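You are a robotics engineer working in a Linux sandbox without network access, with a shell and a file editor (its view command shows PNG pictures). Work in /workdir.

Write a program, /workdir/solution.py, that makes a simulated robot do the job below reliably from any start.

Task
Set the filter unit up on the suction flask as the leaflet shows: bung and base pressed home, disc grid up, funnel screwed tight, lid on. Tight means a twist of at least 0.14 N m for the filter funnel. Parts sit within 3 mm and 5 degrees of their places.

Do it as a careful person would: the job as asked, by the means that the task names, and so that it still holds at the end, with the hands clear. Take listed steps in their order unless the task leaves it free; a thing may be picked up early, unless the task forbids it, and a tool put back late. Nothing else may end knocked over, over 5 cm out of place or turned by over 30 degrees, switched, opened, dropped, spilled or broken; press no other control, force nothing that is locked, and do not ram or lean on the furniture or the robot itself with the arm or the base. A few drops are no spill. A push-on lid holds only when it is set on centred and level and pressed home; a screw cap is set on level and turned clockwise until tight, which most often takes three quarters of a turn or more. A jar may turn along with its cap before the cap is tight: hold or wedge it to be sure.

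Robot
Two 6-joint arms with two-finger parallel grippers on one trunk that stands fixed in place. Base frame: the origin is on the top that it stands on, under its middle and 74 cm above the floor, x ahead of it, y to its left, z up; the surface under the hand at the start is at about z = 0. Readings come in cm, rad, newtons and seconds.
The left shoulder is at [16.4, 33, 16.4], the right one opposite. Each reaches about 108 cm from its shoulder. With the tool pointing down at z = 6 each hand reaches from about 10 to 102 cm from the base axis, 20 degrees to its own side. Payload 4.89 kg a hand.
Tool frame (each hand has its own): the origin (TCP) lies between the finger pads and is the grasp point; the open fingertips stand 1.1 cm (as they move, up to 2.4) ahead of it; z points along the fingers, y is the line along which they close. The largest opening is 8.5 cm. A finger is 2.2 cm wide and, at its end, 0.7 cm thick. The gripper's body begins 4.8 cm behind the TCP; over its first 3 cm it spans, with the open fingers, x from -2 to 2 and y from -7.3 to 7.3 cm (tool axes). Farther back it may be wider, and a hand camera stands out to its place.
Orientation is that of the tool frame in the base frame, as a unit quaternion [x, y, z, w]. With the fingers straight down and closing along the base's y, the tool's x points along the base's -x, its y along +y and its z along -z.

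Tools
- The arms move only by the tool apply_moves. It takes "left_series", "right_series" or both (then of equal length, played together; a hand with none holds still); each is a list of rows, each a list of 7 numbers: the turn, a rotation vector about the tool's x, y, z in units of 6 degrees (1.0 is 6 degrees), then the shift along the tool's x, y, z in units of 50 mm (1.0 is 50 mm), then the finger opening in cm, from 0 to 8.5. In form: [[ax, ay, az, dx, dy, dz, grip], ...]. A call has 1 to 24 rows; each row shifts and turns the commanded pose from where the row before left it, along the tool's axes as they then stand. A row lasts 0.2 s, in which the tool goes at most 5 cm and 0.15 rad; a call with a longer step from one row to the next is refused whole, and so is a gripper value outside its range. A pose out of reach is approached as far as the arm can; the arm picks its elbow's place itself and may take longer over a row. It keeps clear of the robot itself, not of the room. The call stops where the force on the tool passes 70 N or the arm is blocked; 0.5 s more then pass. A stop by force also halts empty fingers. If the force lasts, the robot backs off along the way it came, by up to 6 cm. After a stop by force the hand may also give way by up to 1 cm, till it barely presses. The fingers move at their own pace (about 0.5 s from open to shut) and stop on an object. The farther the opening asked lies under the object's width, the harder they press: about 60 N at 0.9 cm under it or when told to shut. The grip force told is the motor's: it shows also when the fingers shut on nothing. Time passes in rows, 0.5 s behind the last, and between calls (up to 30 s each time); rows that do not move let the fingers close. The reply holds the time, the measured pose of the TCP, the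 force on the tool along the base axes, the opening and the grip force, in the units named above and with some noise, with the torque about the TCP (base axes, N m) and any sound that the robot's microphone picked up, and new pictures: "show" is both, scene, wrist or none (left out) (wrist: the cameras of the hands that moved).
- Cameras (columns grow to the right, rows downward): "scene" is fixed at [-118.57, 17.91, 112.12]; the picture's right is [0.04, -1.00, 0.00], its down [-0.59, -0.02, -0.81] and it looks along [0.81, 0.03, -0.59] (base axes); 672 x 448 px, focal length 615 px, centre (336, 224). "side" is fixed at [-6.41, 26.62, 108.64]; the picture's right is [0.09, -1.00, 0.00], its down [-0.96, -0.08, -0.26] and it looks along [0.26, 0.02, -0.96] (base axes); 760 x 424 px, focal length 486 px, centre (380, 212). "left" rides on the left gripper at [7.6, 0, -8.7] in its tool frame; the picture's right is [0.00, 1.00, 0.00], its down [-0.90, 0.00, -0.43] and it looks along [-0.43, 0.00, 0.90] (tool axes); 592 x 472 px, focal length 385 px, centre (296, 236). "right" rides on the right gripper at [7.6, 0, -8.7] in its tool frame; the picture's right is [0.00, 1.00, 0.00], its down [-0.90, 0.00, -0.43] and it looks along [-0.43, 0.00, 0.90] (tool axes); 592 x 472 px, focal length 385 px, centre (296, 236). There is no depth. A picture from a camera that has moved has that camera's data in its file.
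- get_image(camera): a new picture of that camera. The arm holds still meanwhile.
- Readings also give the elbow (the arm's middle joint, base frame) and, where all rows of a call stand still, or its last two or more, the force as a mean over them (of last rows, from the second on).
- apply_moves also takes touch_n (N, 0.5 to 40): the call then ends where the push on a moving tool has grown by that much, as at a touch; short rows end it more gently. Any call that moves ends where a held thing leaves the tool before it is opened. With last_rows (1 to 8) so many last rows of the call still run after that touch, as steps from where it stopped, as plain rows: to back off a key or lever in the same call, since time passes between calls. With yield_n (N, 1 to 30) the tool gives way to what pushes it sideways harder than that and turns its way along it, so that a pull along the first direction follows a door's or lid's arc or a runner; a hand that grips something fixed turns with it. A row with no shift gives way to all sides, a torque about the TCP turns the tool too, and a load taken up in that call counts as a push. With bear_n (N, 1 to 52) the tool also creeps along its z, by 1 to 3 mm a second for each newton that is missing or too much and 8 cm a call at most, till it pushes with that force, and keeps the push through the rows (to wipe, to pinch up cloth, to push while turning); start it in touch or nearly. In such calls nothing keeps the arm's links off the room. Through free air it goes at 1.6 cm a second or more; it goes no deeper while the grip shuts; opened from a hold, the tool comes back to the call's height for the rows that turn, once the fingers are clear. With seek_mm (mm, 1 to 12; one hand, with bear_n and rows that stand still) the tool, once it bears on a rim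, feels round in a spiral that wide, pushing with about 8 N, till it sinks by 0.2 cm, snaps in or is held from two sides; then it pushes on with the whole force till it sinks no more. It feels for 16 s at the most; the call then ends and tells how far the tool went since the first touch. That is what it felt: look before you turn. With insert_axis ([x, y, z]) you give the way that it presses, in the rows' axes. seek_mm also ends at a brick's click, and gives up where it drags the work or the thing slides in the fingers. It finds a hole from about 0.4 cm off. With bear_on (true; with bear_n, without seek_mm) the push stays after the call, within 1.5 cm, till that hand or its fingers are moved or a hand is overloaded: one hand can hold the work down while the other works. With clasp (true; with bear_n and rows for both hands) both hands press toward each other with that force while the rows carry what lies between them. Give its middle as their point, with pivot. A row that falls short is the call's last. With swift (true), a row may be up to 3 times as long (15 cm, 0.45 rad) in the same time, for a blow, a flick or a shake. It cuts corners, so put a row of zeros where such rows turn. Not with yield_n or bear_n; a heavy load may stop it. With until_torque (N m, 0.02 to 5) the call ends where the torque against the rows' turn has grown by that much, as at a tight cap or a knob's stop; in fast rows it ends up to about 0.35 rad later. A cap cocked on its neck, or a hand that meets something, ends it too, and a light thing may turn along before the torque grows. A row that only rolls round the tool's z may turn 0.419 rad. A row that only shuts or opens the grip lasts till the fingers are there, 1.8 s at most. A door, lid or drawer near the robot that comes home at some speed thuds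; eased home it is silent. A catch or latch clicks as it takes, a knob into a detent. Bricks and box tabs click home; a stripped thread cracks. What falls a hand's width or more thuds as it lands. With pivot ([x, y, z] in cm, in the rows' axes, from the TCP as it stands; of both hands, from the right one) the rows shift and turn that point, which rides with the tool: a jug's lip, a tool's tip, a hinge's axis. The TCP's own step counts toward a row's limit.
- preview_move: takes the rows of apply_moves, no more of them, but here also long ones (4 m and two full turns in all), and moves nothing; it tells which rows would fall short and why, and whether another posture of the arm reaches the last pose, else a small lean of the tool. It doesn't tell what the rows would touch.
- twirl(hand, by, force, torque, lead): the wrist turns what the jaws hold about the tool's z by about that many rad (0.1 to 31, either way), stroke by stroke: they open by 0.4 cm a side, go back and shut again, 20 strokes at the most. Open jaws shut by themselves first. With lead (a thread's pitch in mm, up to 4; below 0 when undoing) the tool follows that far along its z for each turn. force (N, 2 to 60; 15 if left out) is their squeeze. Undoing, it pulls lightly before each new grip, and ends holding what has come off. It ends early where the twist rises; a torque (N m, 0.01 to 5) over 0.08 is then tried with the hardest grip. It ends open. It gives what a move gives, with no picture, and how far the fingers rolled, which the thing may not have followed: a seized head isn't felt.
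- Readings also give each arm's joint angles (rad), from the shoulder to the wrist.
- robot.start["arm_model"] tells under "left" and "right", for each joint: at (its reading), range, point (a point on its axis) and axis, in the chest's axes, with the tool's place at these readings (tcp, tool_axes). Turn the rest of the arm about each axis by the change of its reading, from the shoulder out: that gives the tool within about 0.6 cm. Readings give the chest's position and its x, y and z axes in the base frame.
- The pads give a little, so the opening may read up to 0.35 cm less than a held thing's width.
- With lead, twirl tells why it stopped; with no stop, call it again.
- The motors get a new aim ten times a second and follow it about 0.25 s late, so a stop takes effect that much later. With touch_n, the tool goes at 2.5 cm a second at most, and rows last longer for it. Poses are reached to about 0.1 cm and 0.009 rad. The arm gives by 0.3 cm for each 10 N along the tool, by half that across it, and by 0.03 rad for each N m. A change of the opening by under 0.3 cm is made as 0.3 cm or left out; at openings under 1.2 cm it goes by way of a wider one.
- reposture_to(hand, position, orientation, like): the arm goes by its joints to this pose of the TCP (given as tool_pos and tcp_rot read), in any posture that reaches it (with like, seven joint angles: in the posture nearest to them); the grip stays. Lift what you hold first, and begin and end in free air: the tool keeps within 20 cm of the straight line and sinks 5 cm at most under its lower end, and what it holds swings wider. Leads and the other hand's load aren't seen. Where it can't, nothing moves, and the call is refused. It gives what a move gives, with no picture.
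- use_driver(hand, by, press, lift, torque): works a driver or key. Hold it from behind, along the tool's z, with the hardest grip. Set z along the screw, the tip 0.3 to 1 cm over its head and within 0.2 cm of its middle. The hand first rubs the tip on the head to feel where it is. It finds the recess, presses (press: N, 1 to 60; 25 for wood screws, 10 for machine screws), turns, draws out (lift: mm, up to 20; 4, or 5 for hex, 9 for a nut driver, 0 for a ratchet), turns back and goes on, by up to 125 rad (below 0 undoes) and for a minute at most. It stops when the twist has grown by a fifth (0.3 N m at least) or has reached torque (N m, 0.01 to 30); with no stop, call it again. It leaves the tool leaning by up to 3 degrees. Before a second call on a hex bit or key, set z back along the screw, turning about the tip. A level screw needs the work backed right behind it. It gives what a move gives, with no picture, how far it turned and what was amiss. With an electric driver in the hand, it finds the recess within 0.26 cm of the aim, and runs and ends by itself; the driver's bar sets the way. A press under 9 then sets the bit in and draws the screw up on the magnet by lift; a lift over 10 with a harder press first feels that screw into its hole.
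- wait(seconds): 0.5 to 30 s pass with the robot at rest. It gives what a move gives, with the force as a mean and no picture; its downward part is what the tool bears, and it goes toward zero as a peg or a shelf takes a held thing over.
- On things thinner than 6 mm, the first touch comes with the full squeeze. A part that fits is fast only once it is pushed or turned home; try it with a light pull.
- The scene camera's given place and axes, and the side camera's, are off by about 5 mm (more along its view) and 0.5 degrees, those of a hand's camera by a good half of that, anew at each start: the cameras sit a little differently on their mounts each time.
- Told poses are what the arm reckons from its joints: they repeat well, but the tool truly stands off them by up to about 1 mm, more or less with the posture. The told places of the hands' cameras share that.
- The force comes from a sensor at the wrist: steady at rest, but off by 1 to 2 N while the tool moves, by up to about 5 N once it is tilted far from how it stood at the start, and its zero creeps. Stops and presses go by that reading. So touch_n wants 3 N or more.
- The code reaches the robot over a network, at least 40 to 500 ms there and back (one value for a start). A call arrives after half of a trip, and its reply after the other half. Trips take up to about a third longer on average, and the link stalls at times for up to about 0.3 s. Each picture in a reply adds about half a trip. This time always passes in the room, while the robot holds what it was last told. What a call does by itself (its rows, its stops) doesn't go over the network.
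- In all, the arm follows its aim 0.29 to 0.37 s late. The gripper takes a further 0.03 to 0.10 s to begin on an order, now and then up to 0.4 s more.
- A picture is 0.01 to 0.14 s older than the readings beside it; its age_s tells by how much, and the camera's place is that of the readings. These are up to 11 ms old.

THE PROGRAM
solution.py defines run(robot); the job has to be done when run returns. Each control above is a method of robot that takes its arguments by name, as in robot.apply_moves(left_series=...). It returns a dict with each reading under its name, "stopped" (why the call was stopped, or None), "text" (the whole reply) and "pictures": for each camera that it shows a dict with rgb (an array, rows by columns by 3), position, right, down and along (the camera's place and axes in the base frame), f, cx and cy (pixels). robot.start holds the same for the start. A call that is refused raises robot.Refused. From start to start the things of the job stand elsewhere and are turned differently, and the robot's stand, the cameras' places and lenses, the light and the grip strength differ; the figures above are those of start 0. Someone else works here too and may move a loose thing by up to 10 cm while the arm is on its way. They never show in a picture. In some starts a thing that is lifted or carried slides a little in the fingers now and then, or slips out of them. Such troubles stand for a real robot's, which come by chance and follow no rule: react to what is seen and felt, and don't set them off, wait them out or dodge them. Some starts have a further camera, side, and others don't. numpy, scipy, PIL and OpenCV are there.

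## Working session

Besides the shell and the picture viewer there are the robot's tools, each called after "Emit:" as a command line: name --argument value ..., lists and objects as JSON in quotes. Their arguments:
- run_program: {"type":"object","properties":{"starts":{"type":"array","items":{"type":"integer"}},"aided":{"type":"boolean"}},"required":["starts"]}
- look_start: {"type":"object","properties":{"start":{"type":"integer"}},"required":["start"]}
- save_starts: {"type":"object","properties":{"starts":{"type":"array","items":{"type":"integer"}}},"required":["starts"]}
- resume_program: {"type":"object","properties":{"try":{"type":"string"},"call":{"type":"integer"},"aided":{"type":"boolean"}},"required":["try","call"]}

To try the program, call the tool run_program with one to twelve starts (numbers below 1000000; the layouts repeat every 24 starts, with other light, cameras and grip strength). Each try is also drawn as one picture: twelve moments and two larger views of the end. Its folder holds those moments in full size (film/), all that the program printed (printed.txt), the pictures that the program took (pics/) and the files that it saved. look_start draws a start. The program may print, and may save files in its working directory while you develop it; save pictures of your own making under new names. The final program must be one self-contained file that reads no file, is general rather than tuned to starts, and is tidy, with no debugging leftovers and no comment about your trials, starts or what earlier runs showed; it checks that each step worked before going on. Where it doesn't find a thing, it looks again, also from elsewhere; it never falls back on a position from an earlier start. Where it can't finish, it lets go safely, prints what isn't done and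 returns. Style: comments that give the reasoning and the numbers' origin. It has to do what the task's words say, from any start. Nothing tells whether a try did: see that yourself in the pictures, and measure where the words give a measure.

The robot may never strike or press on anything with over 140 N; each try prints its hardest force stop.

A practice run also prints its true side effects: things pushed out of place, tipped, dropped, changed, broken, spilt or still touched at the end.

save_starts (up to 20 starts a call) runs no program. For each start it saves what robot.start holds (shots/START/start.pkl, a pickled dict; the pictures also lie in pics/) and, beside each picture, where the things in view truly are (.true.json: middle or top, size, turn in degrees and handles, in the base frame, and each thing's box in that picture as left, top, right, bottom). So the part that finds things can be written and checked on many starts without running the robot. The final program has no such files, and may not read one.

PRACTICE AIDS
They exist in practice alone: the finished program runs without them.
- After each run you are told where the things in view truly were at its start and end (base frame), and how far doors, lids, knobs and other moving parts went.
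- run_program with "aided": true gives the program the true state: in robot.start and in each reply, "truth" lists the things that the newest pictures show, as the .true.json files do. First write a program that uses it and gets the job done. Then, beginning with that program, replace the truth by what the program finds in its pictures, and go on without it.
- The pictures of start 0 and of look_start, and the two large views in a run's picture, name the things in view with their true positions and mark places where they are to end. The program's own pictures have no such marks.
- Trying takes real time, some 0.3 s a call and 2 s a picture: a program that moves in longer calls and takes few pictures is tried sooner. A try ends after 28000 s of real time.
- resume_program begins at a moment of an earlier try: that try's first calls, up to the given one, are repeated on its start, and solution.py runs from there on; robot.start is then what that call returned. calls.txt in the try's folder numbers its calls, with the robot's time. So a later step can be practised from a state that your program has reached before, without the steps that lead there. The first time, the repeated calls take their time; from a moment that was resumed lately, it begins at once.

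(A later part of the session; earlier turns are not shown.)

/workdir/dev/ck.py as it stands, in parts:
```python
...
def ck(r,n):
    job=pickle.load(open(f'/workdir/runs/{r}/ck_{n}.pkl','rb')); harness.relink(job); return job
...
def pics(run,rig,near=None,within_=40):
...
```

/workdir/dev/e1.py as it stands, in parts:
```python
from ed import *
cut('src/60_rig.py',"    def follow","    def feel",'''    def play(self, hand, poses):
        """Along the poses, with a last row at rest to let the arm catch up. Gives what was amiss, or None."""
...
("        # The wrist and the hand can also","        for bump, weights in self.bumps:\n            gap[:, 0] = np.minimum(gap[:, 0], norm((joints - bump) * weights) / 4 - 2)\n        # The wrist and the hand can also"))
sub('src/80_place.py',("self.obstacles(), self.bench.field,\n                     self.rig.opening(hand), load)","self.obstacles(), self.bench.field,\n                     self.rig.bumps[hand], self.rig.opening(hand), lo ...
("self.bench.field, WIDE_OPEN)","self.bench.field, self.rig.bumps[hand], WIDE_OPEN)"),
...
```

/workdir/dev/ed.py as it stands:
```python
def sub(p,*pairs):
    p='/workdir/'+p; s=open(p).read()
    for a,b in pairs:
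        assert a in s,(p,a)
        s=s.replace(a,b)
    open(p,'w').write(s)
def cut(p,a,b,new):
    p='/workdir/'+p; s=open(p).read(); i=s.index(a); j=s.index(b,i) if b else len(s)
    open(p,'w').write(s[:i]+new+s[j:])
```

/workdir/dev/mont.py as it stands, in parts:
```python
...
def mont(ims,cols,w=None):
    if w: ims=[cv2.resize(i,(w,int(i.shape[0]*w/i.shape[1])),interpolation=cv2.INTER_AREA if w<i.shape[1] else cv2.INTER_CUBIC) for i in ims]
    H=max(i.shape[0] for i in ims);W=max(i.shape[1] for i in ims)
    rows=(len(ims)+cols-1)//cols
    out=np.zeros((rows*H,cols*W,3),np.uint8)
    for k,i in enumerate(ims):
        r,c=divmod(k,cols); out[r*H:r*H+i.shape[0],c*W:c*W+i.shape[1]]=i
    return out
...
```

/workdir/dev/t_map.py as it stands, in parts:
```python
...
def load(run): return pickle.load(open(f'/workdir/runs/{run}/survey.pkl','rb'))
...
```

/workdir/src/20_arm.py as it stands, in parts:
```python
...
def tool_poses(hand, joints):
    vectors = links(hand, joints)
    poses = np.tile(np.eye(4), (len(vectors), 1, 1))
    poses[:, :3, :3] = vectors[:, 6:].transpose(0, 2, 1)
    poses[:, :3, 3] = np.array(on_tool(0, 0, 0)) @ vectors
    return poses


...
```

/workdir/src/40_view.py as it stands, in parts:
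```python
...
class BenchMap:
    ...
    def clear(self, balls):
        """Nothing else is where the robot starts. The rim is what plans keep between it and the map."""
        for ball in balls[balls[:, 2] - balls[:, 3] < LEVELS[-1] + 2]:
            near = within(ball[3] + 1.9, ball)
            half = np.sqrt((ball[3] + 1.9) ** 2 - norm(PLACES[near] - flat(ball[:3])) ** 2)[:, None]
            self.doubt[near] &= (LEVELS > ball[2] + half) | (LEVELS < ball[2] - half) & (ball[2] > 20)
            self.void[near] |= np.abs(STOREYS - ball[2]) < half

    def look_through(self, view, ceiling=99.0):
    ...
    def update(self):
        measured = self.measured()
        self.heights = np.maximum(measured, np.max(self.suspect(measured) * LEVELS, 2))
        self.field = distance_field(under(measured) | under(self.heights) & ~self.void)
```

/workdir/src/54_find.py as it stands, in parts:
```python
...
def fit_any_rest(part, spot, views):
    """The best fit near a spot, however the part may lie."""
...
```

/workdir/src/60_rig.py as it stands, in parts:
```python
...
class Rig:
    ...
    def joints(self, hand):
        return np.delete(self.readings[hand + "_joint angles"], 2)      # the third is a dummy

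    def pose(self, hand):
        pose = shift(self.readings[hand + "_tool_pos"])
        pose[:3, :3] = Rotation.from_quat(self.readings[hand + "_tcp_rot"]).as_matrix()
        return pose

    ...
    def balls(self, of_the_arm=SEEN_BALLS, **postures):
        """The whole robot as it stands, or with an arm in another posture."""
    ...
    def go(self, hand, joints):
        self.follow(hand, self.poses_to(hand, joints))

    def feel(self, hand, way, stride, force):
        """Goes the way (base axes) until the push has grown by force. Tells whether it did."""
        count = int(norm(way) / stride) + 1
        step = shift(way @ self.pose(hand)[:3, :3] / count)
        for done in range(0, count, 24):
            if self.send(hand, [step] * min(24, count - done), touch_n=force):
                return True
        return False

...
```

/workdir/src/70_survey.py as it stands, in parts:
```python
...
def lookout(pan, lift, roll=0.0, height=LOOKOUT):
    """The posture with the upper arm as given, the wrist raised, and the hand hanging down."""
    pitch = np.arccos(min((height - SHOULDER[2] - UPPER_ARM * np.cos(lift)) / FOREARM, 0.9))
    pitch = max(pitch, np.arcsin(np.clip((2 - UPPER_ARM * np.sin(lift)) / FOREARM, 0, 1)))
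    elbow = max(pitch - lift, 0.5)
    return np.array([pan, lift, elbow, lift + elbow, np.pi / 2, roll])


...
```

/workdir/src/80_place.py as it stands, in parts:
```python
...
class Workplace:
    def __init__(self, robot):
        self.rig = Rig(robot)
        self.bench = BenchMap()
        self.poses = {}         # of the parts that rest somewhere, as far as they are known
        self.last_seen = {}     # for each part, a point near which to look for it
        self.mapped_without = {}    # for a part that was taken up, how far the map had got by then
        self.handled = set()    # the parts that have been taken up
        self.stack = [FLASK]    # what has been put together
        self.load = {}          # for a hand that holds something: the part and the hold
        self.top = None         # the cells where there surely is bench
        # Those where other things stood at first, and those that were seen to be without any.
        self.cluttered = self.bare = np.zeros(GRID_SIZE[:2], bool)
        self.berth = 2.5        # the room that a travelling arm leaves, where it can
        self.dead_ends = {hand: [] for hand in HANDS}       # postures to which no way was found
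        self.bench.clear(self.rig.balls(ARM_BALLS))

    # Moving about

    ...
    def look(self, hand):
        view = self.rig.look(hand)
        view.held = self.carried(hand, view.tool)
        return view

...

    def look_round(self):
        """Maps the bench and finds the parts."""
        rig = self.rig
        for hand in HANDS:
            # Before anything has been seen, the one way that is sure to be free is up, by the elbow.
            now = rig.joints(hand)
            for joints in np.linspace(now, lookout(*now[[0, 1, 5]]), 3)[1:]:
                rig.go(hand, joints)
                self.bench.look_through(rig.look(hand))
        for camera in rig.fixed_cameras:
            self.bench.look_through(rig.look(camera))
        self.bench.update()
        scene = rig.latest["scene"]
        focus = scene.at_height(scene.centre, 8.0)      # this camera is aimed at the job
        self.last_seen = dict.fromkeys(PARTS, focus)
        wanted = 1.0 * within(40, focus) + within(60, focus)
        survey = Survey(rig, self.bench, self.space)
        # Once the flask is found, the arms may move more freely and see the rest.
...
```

```bash
cd /workdir; head -12 runs/052_start104/calls.txt | cut -c1-400; head -12 runs/052_start104/log.txt | cut -c1-250; sed -n 45,192p src/20_arm.py; cat > /tmp/a.py <<'E'
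import sys; sys.path.insert(0,'/workdir/dev')
from ck import *
for n in 0,8,14:
    j=ck('052_start104',n)
    for h in HANDS: print(n,h,j.rig.joints(h),j.rig.pose(h)[:3,3],lookout(*j.rig.joints(h)[[0,1,5]]),j.rig.bumps[h])
print(j.rig.readings['text'])
E
python3 /tmp/a.py
```

```text
1 1.6 s apply_moves
2 1.8 s get_image
3 3.6 s apply_moves
4 3.8 s get_image
5 6.7 s apply_moves
6 6.9 s get_image
7 8.8 s apply_moves
8 10.4 s apply_moves
9 11.6 s apply_moves
10 11.8 s get_image
11 13.1 s apply_moves
12 13.3 s get_image
[0 0s] CHECKPOINT
[7 7s]   r {} n10 g8.5 [-3.88, -51.26, 26.29] F [0.1, 0.1, 0.3] M [-0.02, 0.01, 0.0] op 8.53 0.0 ["right hand out of reach, approached as far as the arm can: row 3 (row 3: the arm would meet the robot's body; short by 1.4 cm and 0.0 rad)"]
[8 8s] SETBACK Blocked('the arm fell short of its aim')
[8 8s] CHECKPOINT
[13 12s]   r {} n6 g8.5 [-4.01, -51.21, 26.37] F [0.3, -0.5, -0.3] M [0.08, 0.06, 0.0] op 8.53 0.1 ["right hand out of reach, approached as far as the arm can: row 3 (row 3: the arm would meet the robot's body; short by 1.6 cm and 0.0 rad)"]
[14 13s] SETBACK Blocked('the arm fell short of its aim')
[14 13s] CHECKPOINT
[19 18s]   r {} n6 g8.5 [-3.83, -51.47, 26.23] F [0.4, 0.0, 0.0] M [-0.01, 0.06, 0.01] op 8.53 0.0 ["right hand out of reach, approached as far as the arm can: row 3 (row 3: the arm would meet the robot's body; short by 1.5 cm and 0.0 rad)"]
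[20 19s] SETBACK Blocked('the arm fell short of its aim')
[20 19s] CHECKPOINT
[25 23s]   r {} n6 g8.5 [-3.75, -51.47, 26.22] F [0.7, -0.5, 0.3] M [0.09, 0.09, 0.0] op 8.53 0.1 ["right hand out of reach, approached as far as the arm can: row 3 (row 3: the arm would meet the robot's body; short by 1.7 cm and 0.0 rad)"]
[26 24s]   r {} n4 g8.5 [0.57, -54.7, 32.94] F [-0.2, -0.1, -0.7] M [0.01, -0.03, 0.0] op 8.53 0.0 ['right hand out of reach, approached as far as the arm can: row 3 (row 3: joint 1 at its end (1 is at the shoulder); short by 1.6 cm and 0.0 rad)']
    """For each row of joints: the shoulder's place and the links' directions.

    In order: shoulder, shoulder axis, upper arm, across the upper arm,
    forearm, wrist link, and the tool's x, y and z. Any point of the arm is a
    weighted sum of these nine vectors.
    """
    q = np.atleast_2d(joints)[:, :, None]
    out = np.cos(q[:, 0]) * X + np.sin(q[:, 0]) * Y
    side = np.cos(q[:, 0]) * Y - np.sin(q[:, 0]) * X

    def leaning(a):
        return np.sin(a) * out + np.cos(a) * Z

    pitch = q[:, 1] + q[:, 2] - q[:, 3]
    wrist, down = leaning(pitch + np.pi / 2), leaning(pitch + np.pi)
    z = down * np.sin(q[:, 4]) + side * np.cos(q[:, 4])
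    across = down * np.cos(q[:, 4]) - side * np.sin(q[:, 4])
    x = -wrist * np.cos(q[:, 5]) - across * np.sin(q[:, 5])
    y = (wrist * np.sin(q[:, 5]) - across * np.cos(q[:, 5])) * MIRROR[hand][1]
    return np.stack([SHOULDER + 0 * out, side, leaning(q[:, 1]), leaning(q[:, 1] + np.pi / 2),
                     leaning(q[:, 1] + q[:, 2]), wrist, x, y, z], 1) * MIRROR[hand][:3]


def on_tool(x, y, z):
    """The weights for links() of a point of the tool frame."""
    return [1, WRIST_SIDE, UPPER_ARM, 0, FOREARM, WRIST_LINK, x, y, TOOL_LINK + z]


def tool_poses(hand, joints):
    vectors = links(hand, joints)
    poses = np.tile(np.eye(4), (len(vectors), 1, 1))
    poses[:, :3, :3] = vectors[:, 6:].transpose(0, 2, 1)
    poses[:, :3, 3] = np.array(on_tool(0, 0, 0)) @ vectors
    return poses


def joints_for(hand, poses):
    """Joints for the tool poses, with the elbow up and the wrist unflipped; NaN out of reach."""
    shape = np.shape(poses)[:-2]
    poses = mirrored(hand, np.reshape(poses, (-1, 4, 4)))
    x, z = poses[:, :3, 0], poses[:, :3, 2]
    centre = poses[:, :3, 3] - TOOL_LINK * z - SHOULDER
    with np.errstate(invalid="ignore", divide="ignore"):
        pan = np.arctan2(centre[:, 1], centre[:, 0]) - np.arcsin(WRIST_SIDE / norm(centre[:, :2]))
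        out = np.c_[np.cos(pan), np.sin(pan), 0 * pan]
        side = np.cross(Z, out)
        wrist = unit(np.cross(z, side))
        end = centre - WRIST_LINK * wrist
        far, high = np.sum(end * out, 1), end[:, 2]
        elbow = np.arccos((far ** 2 + high ** 2 - UPPER_ARM ** 2 - FOREARM ** 2)
                          / (2 * UPPER_ARM * FOREARM))
        lift = np.arctan2(far, high) - np.arctan2(FOREARM * np.sin(elbow),
                                                  UPPER_ARM + FOREARM * np.cos(elbow))
        pitch = np.arctan2(-wrist[:, 2], np.sum(wrist * out, 1))
        nod = (lift + elbow - pitch - JOINT_LOW[3]) % (2 * np.pi) + JOINT_LOW[3]
        roll = np.arctan2(-np.sum(x * np.cross(z, wrist), 1), -np.sum(x * wrist, 1))
        q = np.c_[pan, lift, elbow, nod, angle(z, side), roll]
        q[~np.all((q >= PLAN_LOW) & (q <= PLAN_HIGH), 1)] = np.nan
    return q.reshape(shape + (6,))


def fingertip(opening):
    """How far the tips stand ahead of the TCP: 1.1 cm open, 2.4 shut, on links of 5.7 cm."""
    return np.sqrt(5.7 ** 2 - (opening / 2 - 0.55) ** 2) - 3.24


def on_links(side, upper, across=0, fore=0, wrist=0):
    """The weights for links() of a point of the arm."""
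    return [1, side, upper, across, fore, wrist, 0, 0, 0]


def arm_balls(bulky):
    """Balls that cover the links: weights for links(), and radius.

    The slim ones are the arm as the cameras show it. Things are touched sooner
    than that: the bulky ones are the arm as it is measured by touch.
    """
    balls = [on_links(s, 0) + [7.0 if bulky else 6.2] for s in (5, 8, 11)]
    if bulky:
        balls += [on_links(UPPER_SIDE, u) + [UPPER_GIRTH] for u in np.linspace(-0.6, UPPER_ARM, 13)]
        balls += [on_links(UPPER_SIDE, 38) + [10.3]]    # the controller keeps this much free round the elbow
    else:
        balls += [on_links(18.6, 3.8 * np.cos(a), 3.8 * np.sin(a)) + [2.7] for a in circle(8)]
        balls += [on_links(UPPER_SIDE, u) + [5.0 if 10 < u < 33 else 6.2] for u in np.linspace(0, UPPER_ARM, 11)]
    balls += [on_links(s, UPPER_ARM) + [r] for s, r in ((15.5, 7), (11, 6.3), (7, 6.3), (2.5, 6))]
    balls += [on_links(FORE_SIDE, UPPER_ARM, fore=f) + [5.3 if bulky or f < 9 else 4.4]
              for f in np.linspace(0, FOREARM, 11)[1:-1]]
    balls += [on_links(FORE_SIDE, UPPER_ARM, fore=FOREARM - 0.5) + [6.0 if bulky else 4.4]]
    balls += [on_links(s, UPPER_ARM, fore=FOREARM) + [4.5] for s in (-1.8, 2, 6, 10)]
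    balls += [on_links(WRIST_SIDE, UPPER_ARM, fore=FOREARM, wrist=w) + [4.8 if bulky else 4.5]
              for w in (-2, 2, 6)]
    balls += [on_tool(0, 0, z) + [4.3] for z in (-27, -23.5, -20, -16, -12.5)]
    return np.array(balls)


ARM_BALLS, SEEN_BALLS = arm_balls(True), arm_balls(False)
FIRST_OF_FOREARM = int(np.argmax(ARM_BALLS[:, 4] != 0))
FIRST_OF_WRIST = int(np.argmax(ARM_BALLS[:, 4] > FOREARM - 1))
HOUSING = int(np.argmin(ARM_BALLS[:, 2]))      # the ball round the upper arm's root
BEYOND_SHOULDER = int(np.argmax(ARM_BALLS[:, 2] > 13))
# The hand camera, its bracket, and the box on the gripper's other side.
CAMERA_BALLS = np.array([[8.2, 0, -9.9, 2.3], [5, 0, -11.5, 1.6],
                         [-4.5, 0, -9.5, 2.2], [-4.5, 0, -11, 2.2]])


def gripper_balls(opening):
    """Balls (x, y, z, radius) in the tool frame that cover the palm, knuckles and fingers."""
    half, tip = opening / 2, fingertip(opening)
    balls = [[0, 0, -7.4, 2.7]]
    for s in (-1, 1):
        balls += [[0, s * 2.8, -8.3, 2.4],
                  [0, s * (5.3 + 0.2 * half), -6.2 - 0.5 * half, 2.1],
                  [0, s * (3.7 + 0.6 * half), tip - 6.8, 2.1]]
        for x in (-1, 1):
            balls += [[0.9 * x, s * (half + 2.2), tip - 4.8, 1.3],
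                      [0.9 * x, s * (half + 0.8), tip - 4.5, 1.1],
                      [0.85 * x, s * (half + 0.33), tip - 0.3, 0.38]]
            balls += [[0.5 * x, s * (half + 0.7), tip - back, 0.75] for back in (1.2, 2.2, 3.2)]
    return np.array(balls)


def robot_balls(hand, joints, on_the_tool, of_the_arm=ARM_BALLS):
    """Centres (rows of joints, balls, 3) and radii of the arm's balls and of those on its tool."""
    riding = np.tile(on_tool(0, 0, 0) + [0], (len(on_the_tool), 1))
    riding[:, 6:] += on_the_tool
    balls = np.vstack([of_the_arm, riding])
    return balls[:, :9] @ links(hand, joints), balls[:, 9]


def arm_cylinders(hand, joints):
    """An arm at rest, as an obstacle to the other one: its links with 1 cm to spare."""
    shoulder, side, upper, _, fore, wrist, x, _, z = links(hand, joints)[0]
    elbow = shoulder + UPPER_ARM * upper
    end = elbow + FOREARM * fore
    knee = end + WRIST_SIDE * side
    tcp = knee + WRIST_LINK * wrist + TOOL_LINK * z
    return [cylinder(shoulder + 1.5 * upper, shoulder + 1.5 * upper + 23 * side, 10.2),
            cylinder(shoulder + UPPER_SIDE * side, elbow + UPPER_SIDE * side, UPPER_GIRTH + 1),
            cylinder(elbow + UPPER_SIDE * side - 13 * upper, elbow + UPPER_SIDE * side + 7 * upper, 11.2),
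            cylinder(elbow - 5 * side, elbow + 22 * side, 7.2),
            cylinder(elbow + FORE_SIDE * side, end + FORE_SIDE * side + 5 * fore, 6.4),
            cylinder(end - 7 * side, knee, 5.2),
            cylinder(knee - 7 * wrist, knee + WRIST_LINK * wrist, 5.2),
            cylinder(tcp - 31 * z, tcp - 8 * z, 5.2),
            cylinder(tcp - 10 * z - 7 * x, tcp - 10 * z + 11 * x, 3.4),
            cylinder(tcp - 5 * z - 3 * x, tcp - 5 * z + 3 * x, 9.0)]
0 left [0.6  0.24 1.42 1.66 1.57 0.6 ] [47.42 -2.49 29.92] [0.6  0.24 0.95 1.2  1.57 0.6 ] []
0 right [ 2.47 -1.28  1.14 -0.14  1.57  2.47] [ 25.82 -75.02  43.35] [ 2.47 -1.28  2.85  1.57  1.57  2.47] []
8 left [0.6  0.24 0.95 1.19 1.57 0.6 ] [45.37 -1.05 47.82] [0.6  0.24 0.95 1.2  1.57 0.6 ] []
8 right [ 2.47 -1.27  1.99  0.72  1.57  2.47] [  1.42 -55.5   34.14] [ 2.47 -1.27  2.84  1.57  1.57  2.47] [(array([ 2.46, -1.28,  2.26,  0.98,  1.57,  2.46]), array([70., 70., 55., 30., 27., 12.]))]
14 left [0.6  0.25 0.95 1.19 1.57 0.59] [45.31 -1.13 47.81] [0.6  0.25 0.95 1.2  1.57 0.59] []
14 right [ 2.5  -1.27  2.    0.73  1.57  2.5 ] [  1.52 -55.5   34.21] [ 2.5  -1.27  2.84  1.57  1.57  2.5 ] [(array([ 2.46, -1.28,  2.26,  0.98,  1.57,  2.46]), array([70., 70., 55., 30., 27., 12.])), (array([ 2.51, -1.26,  2.26,  1.  ,  1.57,  2.51]), array([70., 70., 55., 30., 27., 12.]))]
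time: 16.5
left_tool_pos: [45.31, -1.13, 47.81]
left_tcp_rot: [0.004, 1.0, 0.0, 0.0]
left_force: [0.2, 0.2, -0.5]
left_moment: [-0.04, 0.02, -0.02]
left_opening: 8.53
left_gripper_force: 0.1
left_joint angles: [0.6, 0.246, 0.0, 0.948, 1.194, 1.571, 0.592]
left_elbow: [14.2, 35.6, 57.6]
right_tool_pos: [1.52, -55.5, 34.21]
right_tcp_rot: [0.0, 1.0, 0.0, -0.002]
right_force: [0.1, 0.5, -0.5]
right_moment: [-0.06, 0.02, 0.0]
right_opening: 8.53
right_gripper_force: 0.1
right_joint angles: [2.503, -1.269, 0.0, 1.995, 0.73, 1.567, 2.503]
right_elbow: [38.1, -66.81, 29.01]
right joints allow a turn about the tool's z of: [0.524, -5.585]
chest position: [0.01, -0.02, 16.4]
chest axes: [[1.0, -0.0005, 0.0], [0.0005, 1.0, 0.0], [0.0, 0.0, 1.0]]
```

View /workdir/runs/052_start104/film.png

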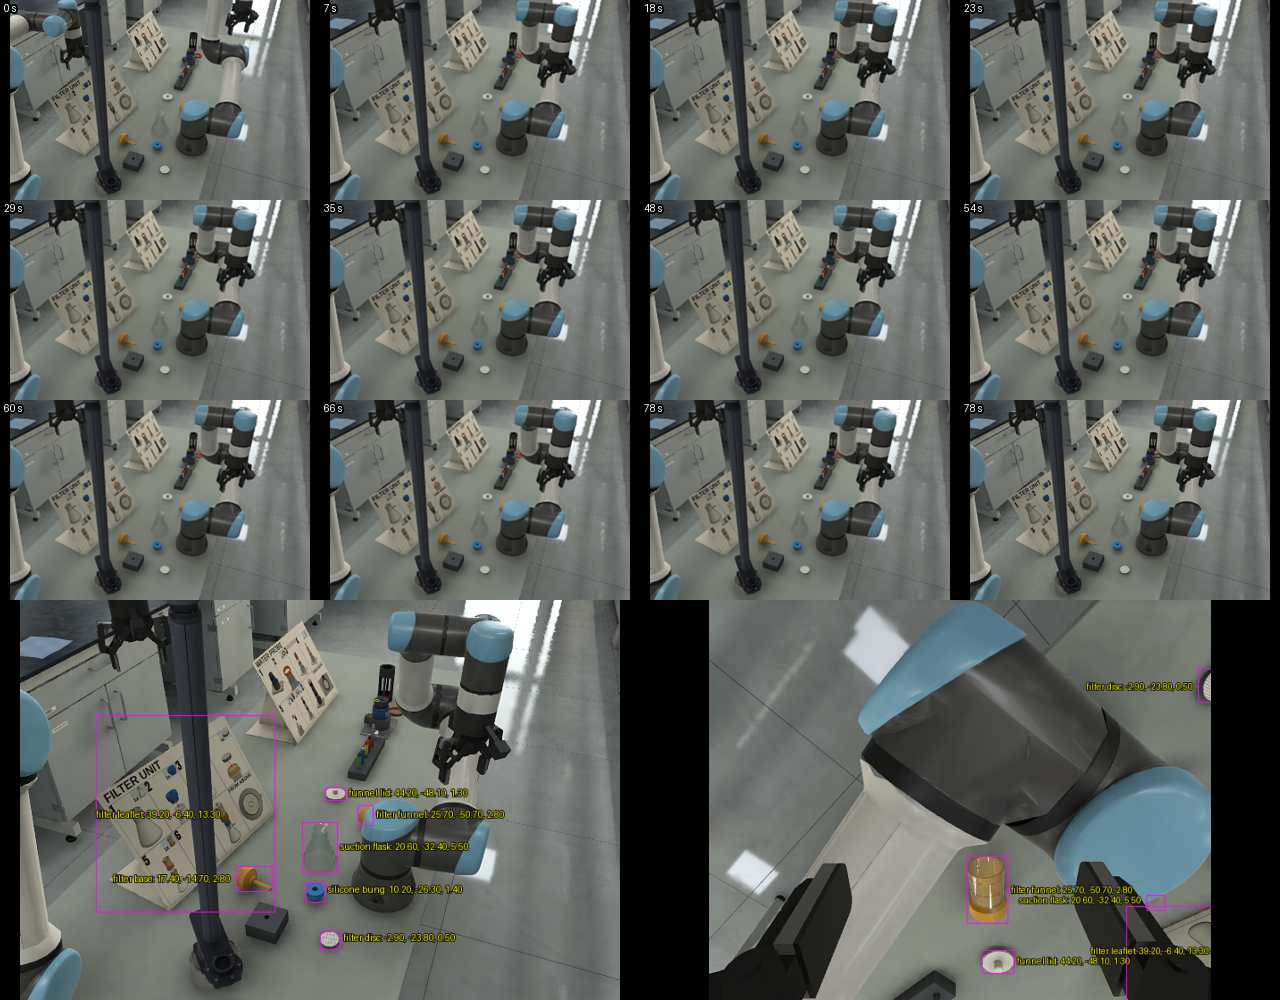

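Emit:
save_starts --starts '[104,128,152,176,200,224,248,272,296,320,201,202,203,204,205,206,207,208,209,210]'

```text
shots/104: start.pkl, pics/000_scene.true.json, pics/000_right.true.json, pics/000_left.true.json, pics/000_side.true.json
shots/128: start.pkl, pics/000_scene.true.json, pics/000_right.true.json, pics/000_left.true.json, pics/000_side.true.json
shots/152: start.pkl, pics/000_scene.true.json, pics/000_right.true.json, pics/000_left.true.json, pics/000_side.true.json
shots/176: start.pkl, pics/000_scene.true.json, pics/000_right.true.json, pics/000_left.true.json, pics/000_side.true.json
shots/200: start.pkl, pics/000_scene.true.json, pics/000_right.true.json, pics/000_left.true.json, pics/000_side.true.json
shots/224: start.pkl, pics/000_scene.true.json, pics/000_right.true.json, pics/000_left.true.json, pics/000_side.true.json
shots/248: start.pkl, pics/000_scene.true.json, pics/000_right.true.json, pics/000_left.true.json, pics/000_side.true.json
shots/272: start.pkl, pics/000_scene.true.json, pics/000_right.true.json, pics/000_left.true.json, pics/000_side.true.json
shots/296: start.pkl, pics/000_scene.true.json, pics/000_right.true.json, pics/000_left.true.json, pics/000_side.true.json
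shots/320: start.pkl, pics/000_scene.true.json, pics/000_right.true.json, pics/000_left.true.json, pics/000_side.true.json
shots/201: start.pkl, pics/000_scene.true.json, pics/000_right.true.json, pics/000_left.true.json, pics/000_side.true.json
shots/202: start.pkl, pics/000_scene.true.json, pics/000_right.true.json, pics/000_left.true.json, pics/000_side.true.json
shots/203: start.pkl, pics/000_scene.true.json, pics/000_right.true.json, pics/000_left.true.json, pics/000_side.true.json
shots/204: start.pkl, pics/000_scene.true.json, pics/000_right.true.json, pics/000_left.true.json, pics/000_side.true.json
shots/205: start.pkl, pics/000_scene.true.json, pics/000_right.true.json, pics/000_left.true.json, pics/000_side.true.json
shots/206: start.pkl, pics/000_scene.true.json, pics/000_right.true.json, pics/000_left.true.json, pics/000_side.true.json
shots/207: start.pkl, pics/000_scene.true.json, pics/000_right.true.json, pics/000_left.true.json, pics/000_side.true.json
shots/208: start.pkl, pics/000_scene.true.json, pics/000_right.true.json, pics/000_left.true.json, pics/000_side.true.json
shots/209: start.pkl, pics/000_scene.true.json, pics/000_right.true.json, pics/000_left.true.json, pics/000_side.true.json
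shots/210: start.pkl, pics/000_scene.true.json, pics/000_right.true.json, pics/000_left.true.json, pics/000_side.true.json
```

```bash
cd /workdir; cat > dev/postures.py <<'E'
import pickle,glob,numpy as np,sys
np.set_printoptions(precision=2,suppress=True,linewidth=200)
S=sorted((int(f.split('/')[-2]) for f in glob.glob('/workdir/shots/*/start.pkl')),key=lambda n:(n%24,n))
for n in S:
    s=pickle.load(open(f'/workdir/shots/{n}/start.pkl','rb'))
    print(n%24,n,*[f"{h[0]} {np.delete(s[h+'_joint angles'],2)} {np.array(s[h+'_tool_pos']).round()}" for h in('left','right')])
E
python3 dev/postures.py
```

```text
0 0 l [-0.86 -0.15  1.81  1.66  1.57 -0.86] [44. 66. 31.] r [0.7  0.36 1.3  1.66 1.57 0.7 ] [47.  9. 29.]
1 1 l [-0.72 -0.44  1.88  1.44  1.57 -0.72] [38. 52. 36.] r [0.74 0.17 1.51 1.68 1.57 0.74] [38.  6. 30.]
2 2 l [0.57 0.21 1.5  1.71 1.57 0.57] [47. -0. 28.] r [-0.69 -0.43  1.91  1.49  1.57 -0.69] [ 39. -52.  34.]
3 3 l [0.71 0.13 1.45 1.58 1.57 0.71] [39. -4. 34.] r [-0.69 -0.05  1.75  1.7   1.57 -0.69] [ 50. -62.  30.]
4 4 l [-0.84 -0.49  1.91  1.42  1.57 -0.84] [35. 55. 36.] r [0.01 0.26 1.47 1.73 1.57 0.01] [ 65. -28.  27.]
5 5 l [0.52 0.39 1.14 1.52 1.57 0.52] [56. -2. 33.] r [-0.68 -0.47  1.97  1.49  1.57 -0.68] [ 38. -50.  33.]
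6 6 l [0.51 0.38 1.17 1.54 1.57 0.51] [56. -1. 33.] r [-0.79 -0.36  2.04  1.68  1.57 -0.79] [ 39. -57.  28.]
7 7 l [0.6  0.25 1.43 1.68 1.57 0.6 ] [47. -3. 29.] r [-0.73 -0.03  1.8   1.77  1.57 -0.73] [ 50. -63.  27.]
8 8 l [0.47 0.47 1.11 1.58 1.57 0.47] [61. -1. 30.] r [-0.27 -0.94  2.16  1.22  1.57 -0.27] [ 22. -32.  31.]
8 104 l [0.6  0.24 1.42 1.66 1.57 0.6 ] [47. -2. 30.] r [ 2.47 -1.28  1.14 -0.14  1.57  2.47] [ 26. -75.  43.]
8 128 l [0.53 0.4  1.2  1.6  1.57 0.53] [56. -3. 30.] r [-0.13 -0.82  2.07  1.25  1.57 -0.13] [ 24. -31.  34.]
8 152 l [0.73 0.16 1.59 1.76 1.57 0.73] [39. -5. 27.] r [-0.35 -0.72  2.21  1.49  1.57 -0.35] [ 30. -37.  27.]
8 176 l [0.76 0.2  1.29 1.49 1.57 0.76] [38. -7. 37.] r [-0.34 -0.68  1.96  1.29  1.57 -0.34] [ 30. -36.  36.]
8 200 l [0.71 0.13 1.44 1.57 1.57 0.71] [39. -4. 34.] r [-0.33 -0.66  1.95  1.28  1.57 -0.33] [ 31. -36.  37.]
8 224 l [0.69 0.11 1.45 1.55 1.57 0.69] [39. -3. 35.] r [-0.11 -0.78  1.96  1.19  1.57 -0.11] [ 24. -31.  37.]
8 248 l [0.62 0.52 1.08 1.59 1.57 0.62] [ 55. -10.  28.] r [-0.1  -0.84  2.25  1.41  1.57 -0.1 ] [ 24. -30.  27.]
8 272 l [0.73 0.16 1.44 1.6  1.57 0.74] [38. -5. 33.] r [-0.24 -0.62  1.99  1.37  1.57 -0.25] [ 32. -35.  35.]
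8 296 l [0.53 0.41 1.13 1.54 1.57 0.53] [56. -3. 32.] r [-0.12 -0.84  2.19  1.35  1.57 -0.12] [ 24. -31.  29.]
8 320 l [0.61 0.25 1.43 1.68 1.57 0.61] [47. -3. 29.] r [-0.25 -0.62  2.01  1.39  1.57 -0.25] [ 32. -35.  34.]
9 9 l [0.01 0.26 1.47 1.73 1.57 0.01] [65. 28. 27.] r [-0.67 -0.54  1.93  1.4   1.57 -0.67] [ 35. -48.  36.]
9 201 l [0.01 0.26 1.47 1.73 1.57 0.01] [65. 28. 27.] r [-1.68 -0.3   1.77  1.47  1.57 -1.68] [ 15. -80.  37.]
10 10 l [0.56 0.44 1.09 1.52 1.57 0.56] [56. -5. 33.] r [-1.54  0.03  1.56  1.59  1.57 -1.54] [ 21. -92.  34.]
10 202 l [0.5  0.37 1.19 1.55 1.57 0.5 ] [56. -1. 33.] r [-1.54  0.03  1.69  1.72  1.57 -1.54] [ 21. -92.  29.]
11 11 l [0.51 0.38 1.15 1.52 1.57 0.51] [56. -1. 33.] r [-0.75 -0.38  1.85  1.47  1.57 -0.74] [ 39. -55.  36.]
11 203 l [0.49 0.36 1.25 1.61 1.57 0.49] [56. -0. 31.] r [-0.75 -0.31  1.84  1.53  1.57 -0.75] [ 42. -57.  34.]
12 12 l [0.74 0.17 1.33 1.5  1.57 0.74] [38. -6. 37.] r [-1.29 -0.2   1.77  1.57  1.57 -1.29] [ 30. -77.  34.]
12 204 l [0.74 0.16 1.39 1.55 1.57 0.74] [38. -6. 35.] r [-1.27 -0.15  1.88  1.73  1.57 -1.27] [ 31. -79.  28.]
13 13 l [0.52 0.41 1.33 1.74 1.57 0.52] [56. -2. 25.] r [-1.64 -0.26  1.89  1.62  1.57 -1.64] [ 17. -81.  31.]
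13 205 l [0.54 0.41 1.25 1.66 1.57 0.54] [56. -3. 28.] r [-1.68 -0.3   1.77  1.47  1.57 -1.68] [ 16. -80.  37.]
14 14 l [-0.58 -0.41  1.93  1.53  1.57 -0.58] [40. 48. 33.] r [0.57 0.22 1.52 1.74 1.57 0.57] [47.  1. 27.]
14 206 l [-1.27 -0.17  1.79  1.62  1.57 -1.27] [31. 78. 32.] r [0.62 0.27 1.4  1.67 1.57 0.62] [47.  4. 29.]
15 15 l [-1.3  -0.22  1.71  1.5   1.57 -1.3 ] [30. 77. 37.] r [0.6  0.24 1.38 1.62 1.57 0.6 ] [47.  2. 32.]
15 207 l [-1.28 -0.16  1.88  1.72  1.57 -1.28] [31. 78. 29.] r [0.63 0.28 1.36 1.65 1.57 0.63] [47.  5. 30.]
16 16 l [-0.62 -0.09  1.65  1.56  1.57 -0.62] [51. 57. 35.] r [0.01 0.26 1.47 1.73 1.57 0.01] [ 65. -28.  27.]
16 208 l [-0.62 -0.29  1.9   1.61  1.57 -0.62] [44. 53. 32.] r [0.01 0.25 1.47 1.73 1.57 0.01] [ 65. -28.  27.]
17 17 l [0.67 0.07 1.42 1.49 1.57 0.67] [39. -1. 38.] r [-0.14 -0.82  2.05  1.23  1.57 -0.14] [ 24. -31.  34.]
17 209 l [0.61 0.51 1.11 1.62 1.57 0.62] [55. -9. 27.] r [-0.2  -0.92  2.24  1.32  1.57 -0.2 ] [ 22. -32.  28.]
18 18 l [0.72 0.14 1.43 1.58 1.57 0.72] [39. -5. 34.] r [-0.7  -0.3   1.91  1.61  1.57 -0.7 ] [ 43. -55.  31.]
18 210 l [0.58 0.46 1.1  1.56 1.57 0.58] [56. -6. 31.] r [-0.56  0.01  1.74  1.75  1.57 -0.56] [ 55. -57.  28.]
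19 19 l [0.68 0.34 1.24 1.58 1.57 0.68] [47. -8. 32.] r [-0.53 -0.35  1.81  1.46  1.57 -0.53] [ 43. -48.  36.]
20 20 l [-0.57 -0.24  1.78  1.54  1.57 -0.57] [46. 52. 35.] r [0.01 0.26 1.47 1.73 1.57 0.01] [ 65. -28.  27.]
21 21 l [0.74 0.17 1.54 1.71 1.57 0.74] [38. -6. 29.] r [-1.67 -0.3   1.99  1.69  1.57 -1.67] [ 16. -80.  28.]
22 22 l [0.69 0.35 1.31 1.67 1.57 0.69] [47. -9. 28.] r [-0.75 -0.22  1.9   1.68  1.57 -0.74] [ 44. -59.  29.]
23 23 l [0.5  0.37 1.23 1.59 1.57 0.5 ] [56. -1. 31.] r [-0.47 -0.41  2.    1.59  1.57 -0.47] [ 41. -45.  30.]
```

Emit:
save_starts --starts '[344,368,392,416,440,464,488,512,536,560,233,257,281,305,329,353,377,401,425,449]'

```text
shots/344: start.pkl, pics/000_scene.true.json, pics/000_right.true.json, pics/000_left.true.json, pics/000_side.true.json
shots/368: start.pkl, pics/000_scene.true.json, pics/000_right.true.json, pics/000_left.true.json, pics/000_side.true.json
shots/392: start.pkl, pics/000_scene.true.json, pics/000_right.true.json, pics/000_left.true.json, pics/000_side.true.json
shots/416: start.pkl, pics/000_scene.true.json, pics/000_right.true.json, pics/000_left.true.json, pics/000_side.true.json
shots/440: start.pkl, pics/000_scene.true.json, pics/000_right.true.json, pics/000_left.true.json, pics/000_side.true.json
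shots/464: start.pkl, pics/000_scene.true.json, pics/000_right.true.json, pics/000_left.true.json, pics/000_side.true.json
shots/488: start.pkl, pics/000_scene.true.json, pics/000_right.true.json, pics/000_left.true.json, pics/000_side.true.json
shots/512: start.pkl, pics/000_scene.true.json, pics/000_right.true.json, pics/000_left.true.json, pics/000_side.true.json
shots/536: start.pkl, pics/000_scene.true.json, pics/000_right.true.json, pics/000_left.true.json, pics/000_side.true.json
shots/560: start.pkl, pics/000_scene.true.json, pics/000_right.true.json, pics/000_left.true.json, pics/000_side.true.json
shots/233: start.pkl, pics/000_scene.true.json, pics/000_right.true.json, pics/000_left.true.json, pics/000_side.true.json
shots/257: start.pkl, pics/000_scene.true.json, pics/000_right.true.json, pics/000_left.true.json, pics/000_side.true.json
shots/281: start.pkl, pics/000_scene.true.json, pics/000_right.true.json, pics/000_left.true.json, pics/000_side.true.json
shots/305: start.pkl, pics/000_scene.true.json, pics/000_right.true.json, pics/000_left.true.json, pics/000_side.true.json
shots/329: start.pkl, pics/000_scene.true.json, pics/000_right.true.json, pics/000_left.true.json, pics/000_side.true.json
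shots/353: start.pkl, pics/000_scene.true.json, pics/000_right.true.json, pics/000_left.true.json, pics/000_side.true.json
shots/377: start.pkl, pics/000_scene.true.json, pics/000_right.true.json, pics/000_left.true.json, pics/000_side.true.json
shots/401: start.pkl, pics/000_scene.true.json, pics/000_right.true.json, pics/000_left.true.json, pics/000_side.true.json
shots/425: start.pkl, pics/000_scene.true.json, pics/000_right.true.json, pics/000_left.true.json, pics/000_side.true.json
shots/449: start.pkl, pics/000_scene.true.json, pics/000_right.true.json, pics/000_left.true.json, pics/000_side.true.json
```

Emit:
save_starts --starts '[225,249,273,226,250,274,228,252,276,229,253,277,230,254,278,231,255,279,213,237]'

```text
shots/225: start.pkl, pics/000_scene.true.json, pics/000_right.true.json, pics/000_left.true.json, pics/000_side.true.json
shots/249: start.pkl, pics/000_scene.true.json, pics/000_right.true.json, pics/000_left.true.json, pics/000_side.true.json
shots/273: start.pkl, pics/000_scene.true.json, pics/000_right.true.json, pics/000_left.true.json, pics/000_side.true.json
shots/226: start.pkl, pics/000_scene.true.json, pics/000_right.true.json, pics/000_left.true.json, pics/000_side.true.json
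shots/250: start.pkl, pics/000_scene.true.json, pics/000_right.true.json, pics/000_left.true.json, pics/000_side.true.json
shots/274: start.pkl, pics/000_scene.true.json, pics/000_right.true.json, pics/000_left.true.json, pics/000_side.true.json
shots/228: start.pkl, pics/000_scene.true.json, pics/000_right.true.json, pics/000_left.true.json, pics/000_side.true.json
shots/252: start.pkl, pics/000_scene.true.json, pics/000_right.true.json, pics/000_left.true.json, pics/000_side.true.json
shots/276: start.pkl, pics/000_scene.true.json, pics/000_right.true.json, pics/000_left.true.json, pics/000_side.true.json
shots/229: start.pkl, pics/000_scene.true.json, pics/000_right.true.json, pics/000_left.true.json, pics/000_side.true.json
shots/253: start.pkl, pics/000_scene.true.json, pics/000_right.true.json, pics/000_left.true.json, pics/000_side.true.json
shots/277: start.pkl, pics/000_scene.true.json, pics/000_right.true.json, pics/000_left.true.json, pics/000_side.true.json
shots/230: start.pkl, pics/000_scene.true.json, pics/000_right.true.json, pics/000_left.true.json, pics/000_side.true.json
shots/254: start.pkl, pics/000_scene.true.json, pics/000_right.true.json, pics/000_left.true.json, pics/000_side.true.json
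shots/278: start.pkl, pics/000_scene.true.json, pics/000_right.true.json, pics/000_left.true.json, pics/000_side.true.json
shots/231: start.pkl, pics/000_scene.true.json, pics/000_right.true.json, pics/000_left.true.json, pics/000_side.true.json
shots/255: start.pkl, pics/000_scene.true.json, pics/000_right.true.json, pics/000_left.true.json, pics/000_side.true.json
shots/279: start.pkl, pics/000_scene.true.json, pics/000_right.true.json, pics/000_left.true.json, pics/000_side.true.json
shots/213: start.pkl, pics/000_scene.true.json, pics/000_right.true.json, pics/000_left.true.json, pics/000_side.true.json
shots/237: start.pkl, pics/000_scene.true.json, pics/000_right.true.json, pics/000_left.true.json, pics/000_side.true.json
```

Emit:
save_starts --starts '[216,217,218,219,220,221,222,223,227,232,234,235,236,238,239,241,242,244,245,263]'

```text
shots/216: start.pkl, pics/000_scene.true.json, pics/000_right.true.json, pics/000_left.true.json, pics/000_side.true.json
shots/217: start.pkl, pics/000_scene.true.json, pics/000_right.true.json, pics/000_left.true.json, pics/000_side.true.json
shots/218: start.pkl, pics/000_scene.true.json, pics/000_right.true.json, pics/000_left.true.json, pics/000_side.true.json
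shots/219: start.pkl, pics/000_scene.true.json, pics/000_right.true.json, pics/000_left.true.json, pics/000_side.true.json
shots/220: start.pkl, pics/000_scene.true.json, pics/000_right.true.json, pics/000_left.true.json, pics/000_side.true.json
shots/221: start.pkl, pics/000_scene.true.json, pics/000_right.true.json, pics/000_left.true.json, pics/000_side.true.json
shots/222: start.pkl, pics/000_scene.true.json, pics/000_right.true.json, pics/000_left.true.json, pics/000_side.true.json
shots/223: start.pkl, pics/000_scene.true.json, pics/000_right.true.json, pics/000_left.true.json, pics/000_side.true.json
shots/227: start.pkl, pics/000_scene.true.json, pics/000_right.true.json, pics/000_left.true.json, pics/000_side.true.json
shots/232: start.pkl, pics/000_scene.true.json, pics/000_right.true.json, pics/000_left.true.json, pics/000_side.true.json
shots/234: start.pkl, pics/000_scene.true.json, pics/000_right.true.json, pics/000_left.true.json, pics/000_side.true.json
shots/235: start.pkl, pics/000_scene.true.json, pics/000_right.true.json, pics/000_left.true.json, pics/000_side.true.json
shots/236: start.pkl, pics/000_scene.true.json, pics/000_right.true.json, pics/000_left.true.json, pics/000_side.true.json
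shots/238: start.pkl, pics/000_scene.true.json, pics/000_right.true.json, pics/000_left.true.json, pics/000_side.true.json
shots/239: start.pkl, pics/000_scene.true.json, pics/000_right.true.json, pics/000_left.true.json, pics/000_side.true.json
shots/241: start.pkl, pics/000_scene.true.json, pics/000_right.true.json, pics/000_left.true.json, pics/000_side.true.json
shots/242: start.pkl, pics/000_scene.true.json, pics/000_right.true.json, pics/000_left.true.json, pics/000_side.true.json
shots/244: start.pkl, pics/000_scene.true.json, pics/000_right.true.json, pics/000_left.true.json, pics/000_side.true.json
shots/245: start.pkl, pics/000_scene.true.json, pics/000_right.true.json, pics/000_left.true.json, pics/000_side.true.json
shots/263: start.pkl, pics/000_scene.true.json, pics/000_right.true.json, pics/000_left.true.json, pics/000_side.true.json
```

```bash
cd /workdir; python3 - <<'E'
import pickle,glob,numpy as np
np.set_printoptions(precision=2,suppress=True,linewidth=200)
Q=[]
for f in glob.glob('/workdir/shots/*/start.pkl'):
    s=pickle.load(open(f,'rb')); n=int(f.split('/')[-2])
    for h in('left','right'):
        q=np.delete(s[h+'_joint angles'],2); Q.append(np.r_[q,s[h+'_tool_pos'][2]])
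        if q[1]<-.9 or abs(q[0])>1.7 or not 24<s[h+'_tool_pos'][2]<39 or abs(q[4]-1.57)>.05: print(n%24,n,h,q,s[h+'_tool_pos'])
print(len(Q)//2,np.percentile(Q,[0,2,50,98,100],axis=0))
E
```

```text
8 8 right [-0.27 -0.94  2.16  1.22  1.57 -0.27] [21.51, -32.35, 30.79]
8 104 right [ 2.47 -1.28  1.14 -0.14  1.57  2.47] [25.82, -75.02, 43.35]
13 229 right [-1.72 -0.33  2.01  1.68  1.57 -1.72] [14.23, -78.72, 27.98]
8 368 right [-0.28 -0.94  2.11  1.18  1.57 -0.28] [21.29, -32.51, 32.5]
17 329 right [-0.24 -0.92  2.15  1.23  1.57 -0.24] [21.88, -32.12, 31.08]
17 209 right [-0.2  -0.92  2.24  1.32  1.57 -0.2 ] [22.46, -31.71, 27.69]
104 [[-1.72 -1.28  0.19 -0.14  1.57 -1.72 24.61]
 [-1.67 -0.92  1.04  1.19  1.57 -1.67 24.71]
 [ 0.01  0.07  1.53  1.57  1.57  0.01 31.56]
 [ 0.74  0.56  2.19  1.76  1.57  0.74 37.38]
 [ 2.47  1.07  2.25  1.77  1.57  2.47 43.35]]
```

```bash
cd /workdir; cat > /tmp/e.py <<'E'
import sys; sys.path.insert(0,'/workdir/dev')
from ed import *
sub('src/60_rig.py',('''    def feel(self''','''    def reposture(self, hand, joints):
        """For a move that the tool's poses do not define, as with the wrist across the shoulder's axis."""
        pose = tool_poses(hand, joints)[0]
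        self.readings = self.robot.reposture_to(
            hand=hand, position=pose[:3, 3].tolist(), like=np.insert(joints, 2, 0).tolist(),
            orientation=Rotation.from_matrix(pose[:3, :3]).as_quat().tolist())

    def feel(self'''))
sub('src/80_place.py',('''        self.bench.clear(self.rig.balls(ARM_BALLS))
''','''        self.bench.clear(self.rig.balls(ARM_BALLS))
        self.bench.update()
'''),
('''    def look_round(self):''','''    def rise(self, hand):
        """Before anything has been seen, the one way that is sure to be free is up."""
        pan, lift, elbow, _, wrist, roll = self.rig.joints(hand)
        if UPPER_ARM * np.sin(lift) + FOREARM * np.sin(lift + elbow) + WRIST_LINK < 0 or wrist < 0:
            # Plans know no arm that reaches back over its shoulder, or that has its wrist flipped.
            self.rig.reposture(hand, lookout(pan, max(lift, -0.3), roll, LOOKOUT + 10))
        now = self.rig.joints(hand)
        for joints in np.linspace(now, lookout(*now[[0, 1, 5]]), 3)[1:]:
            self.rig.go(hand, joints)
            self.bench.look_through(self.rig.look(hand))

    def look_round(self):'''),
('''            # Before anything has been seen, the one way that is sure to be free is up, by the elbow.
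            now = rig.joints(hand)
            for joints in np.linspace(now, lookout(*now[[0, 1, 5]]), 3)[1:]:
                rig.go(hand, joints)
                self.bench.look_through(rig.look(hand))
''','''            self.rise(hand)
'''))
E
python3 /tmp/e.py; grep -v "touch_n" runs/052_start102/log.txt | awk -F'[[ ]' '$2>=216 && $2<=300' | cut -c1-220; ls runs/052_start109/*.jpg | tail -3; cat > /tmp/a.py <<'E'
import sys; sys.path.insert(0,'/workdir/dev')
from ck import *
j=ck('052_start109',194); pl=j.place
V=pics('052_start109',j.rig,np.array([41.7,-47,2]),33)[-2:]
cv2.imwrite('/workdir/v/m1.png',mont([v.rgb[...,::-1] for v in V],2))
f=fit_any_rest(BASE,np.array([41.7,-47,2]),V); print(f.merit,f.pose)
pickle.dump(f.pose,open('/tmp/p109.pkl','wb'))
E
python3 /tmp/a.py
```

```text
[216 905s] inspect True disc 2 s1.00 n100 [ 51.05 -24.89  15.81] tilt 0.1 z 15.36 TRUE [51.0, -24.8, 15.9] y142.0 t0 z15.4
[216 905s] CHECKPOINT
[216 905s] make_room
[216 907s] pick_up funnel
[219 915s] confirm funnel True 1 m0.71 s0.71 n357 [ 47.   -12.53   2.77] tilt 91.4 z 2.87 TRUE [47.0, -12.5, 2.8] y-32.0 t91 z-0.1
[222 919s] confirm funnel True 1 m0.75 s0.75 n503 [ 47.04 -12.55   2.84] tilt 91.6 z 2.95 TRUE [47.0, -12.5, 2.8] y-32.0 t91 z-0.1
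[222 919s] grip way(left 90 c3.7) funnel
[226 924s]   l {} n3 g4.6 [48.84, -13.67, 3.5] F [-0.7, -0.3, -0.4] M [0.02, -0.11, -0.02] op 5.41 47.8 
[227 926s] deliver left funnel
[228 931s] hold funnel ['0.79', '0.79'] 479 [ 0.03  0.02 -0.05  0.    0.1   0.86] [ 47.   -12.56   5.82] tilt 91.7 z 5.94 TRUE [47.0, -12.5, 5.8] y-17.0 t91 z2.8
[229 937s]   l {} n17 g4.6 [39.03, -6.5, 24.49] F [-0.7, 0.3, 0.7] M [0.08, 0.03, 0.12] op 4.63 0.0 ['heard: thud', 'st 17: the held thing left the tool']
[229 937s] SETBACK Slipped('it slipped out of the fingers')
[230 938s] CHECKPOINT
[230 938s] locate funnel
[230 938s] search funnel
[248 982s]   sightings [(0.54, 37, -27, 90), (0.53, 37, -27, 91), (0.23, 38, -30, 90)]
[253 1008s]   sightings [(0.66, 37, -26, 91), (0.66, 37, -26, 91), (0.36, 37, -27, 90)]
[253 1009s] spot funnel True 3 [ 37.26 -26.9    2.9 ] tilt 91.7 z 3.01 TRUE [37.3, -26.8, 2.9] y-5.0 t91 z-0.8
[253 1009s] make_room
[253 1010s] pick_up funnel
[258 1023s] confirm funnel True 1 m0.66 s0.66 n357 [ 37.32 -26.82   2.91] tilt 91.5 z 3.01 TRUE [37.3, -26.8, 2.9] y-5.0 t91 z-0.8
[258 1023s] confirm lid True 1 m0.83 s0.83 n83 [ 42.67 -37.94   1.31] tilt 0.0 z 0.01 TRUE [42.7, -37.9, 1.3] y84.0 t0 z0.0
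[262 1028s] confirm funnel True 1 m0.76 s0.76 n503 [ 37.33 -26.85   2.88] tilt 91.5 z 2.99 TRUE [37.3, -26.8, 2.9] y-5.0 t91 z-0.8
[262 1028s] grip way(left 90 c3.3) funnel
[266 1034s]   l {} n3 g4.6 [36.95, -28.96, 3.67] F [-0.3, -0.1, 2.5] M [0.03, -0.01, 0.0] op 5.25 37.5 
[267 1036s] deliver left funnel
[268 1040s] hold funnel ['0.77', '0.76'] 479 [ 0.09 -0.01  0.2  -0.    0.09 -0.4 ] [ 37.31 -26.8    5.72] tilt 91.6 z 5.83 TRUE [37.3, -26.7, 5.7] y-5.0 t91 z2.1
[271 1052s] confirm base True 1 m0.81 s0.81 n153 [ 51.08 -25.02  11.73] tilt 0.0 z 7.63 TRUE [51.0, -24.8, 11.7] y45.0 t0 z7.6
[272 1054s]   l {} n3 g4.6 [41.05, -10.12, 16.77] F [-0.6, 0.3, 0.3] M [0.03, -0.01, 0.09] op 4.68 0.0 ['heard: thud', 'st 3: the held thing left the tool']
[272 1054s] SETBACK Slipped('it slipped out of the fingers')
[273 1055s]   l {} n3 g4.6 [41.06, -10.13, 16.76] F [-0.9, 0.3, 0.1] M [0.0, -0.03, 0.1] op 4.68 0.0 ['heard: thud']
[273 1056s] CHECKPOINT
[273 1056s] locate funnel
[273 1056s] search funnel
[274 1060s]   l {} n20 g4.6 [15.45, 18.95, 64.84] F [-0.8, -0.5, -0.3] M [0.07, -0.11, -0.02] op 4.68 0.0 ['heard: thud']
[291 1097s]   sightings [(0.06, 16, -1, 91), (0.0, 54, 1, 90), (0.0, 46, 9, 91)]
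runs/052_start109/fit_0135_cfunnel.jpg
runs/052_start109/fit_0138_cbase.jpg
runs/052_start109/fit_0144_hbase.jpg
0.0 [[  0.02   0.25   0.97  36.11]
 [  0.    -0.97   0.25 -48.65]
 [  1.    -0.    -0.02   2.74]
 [  0.     0.     0.     1.  ]]
```

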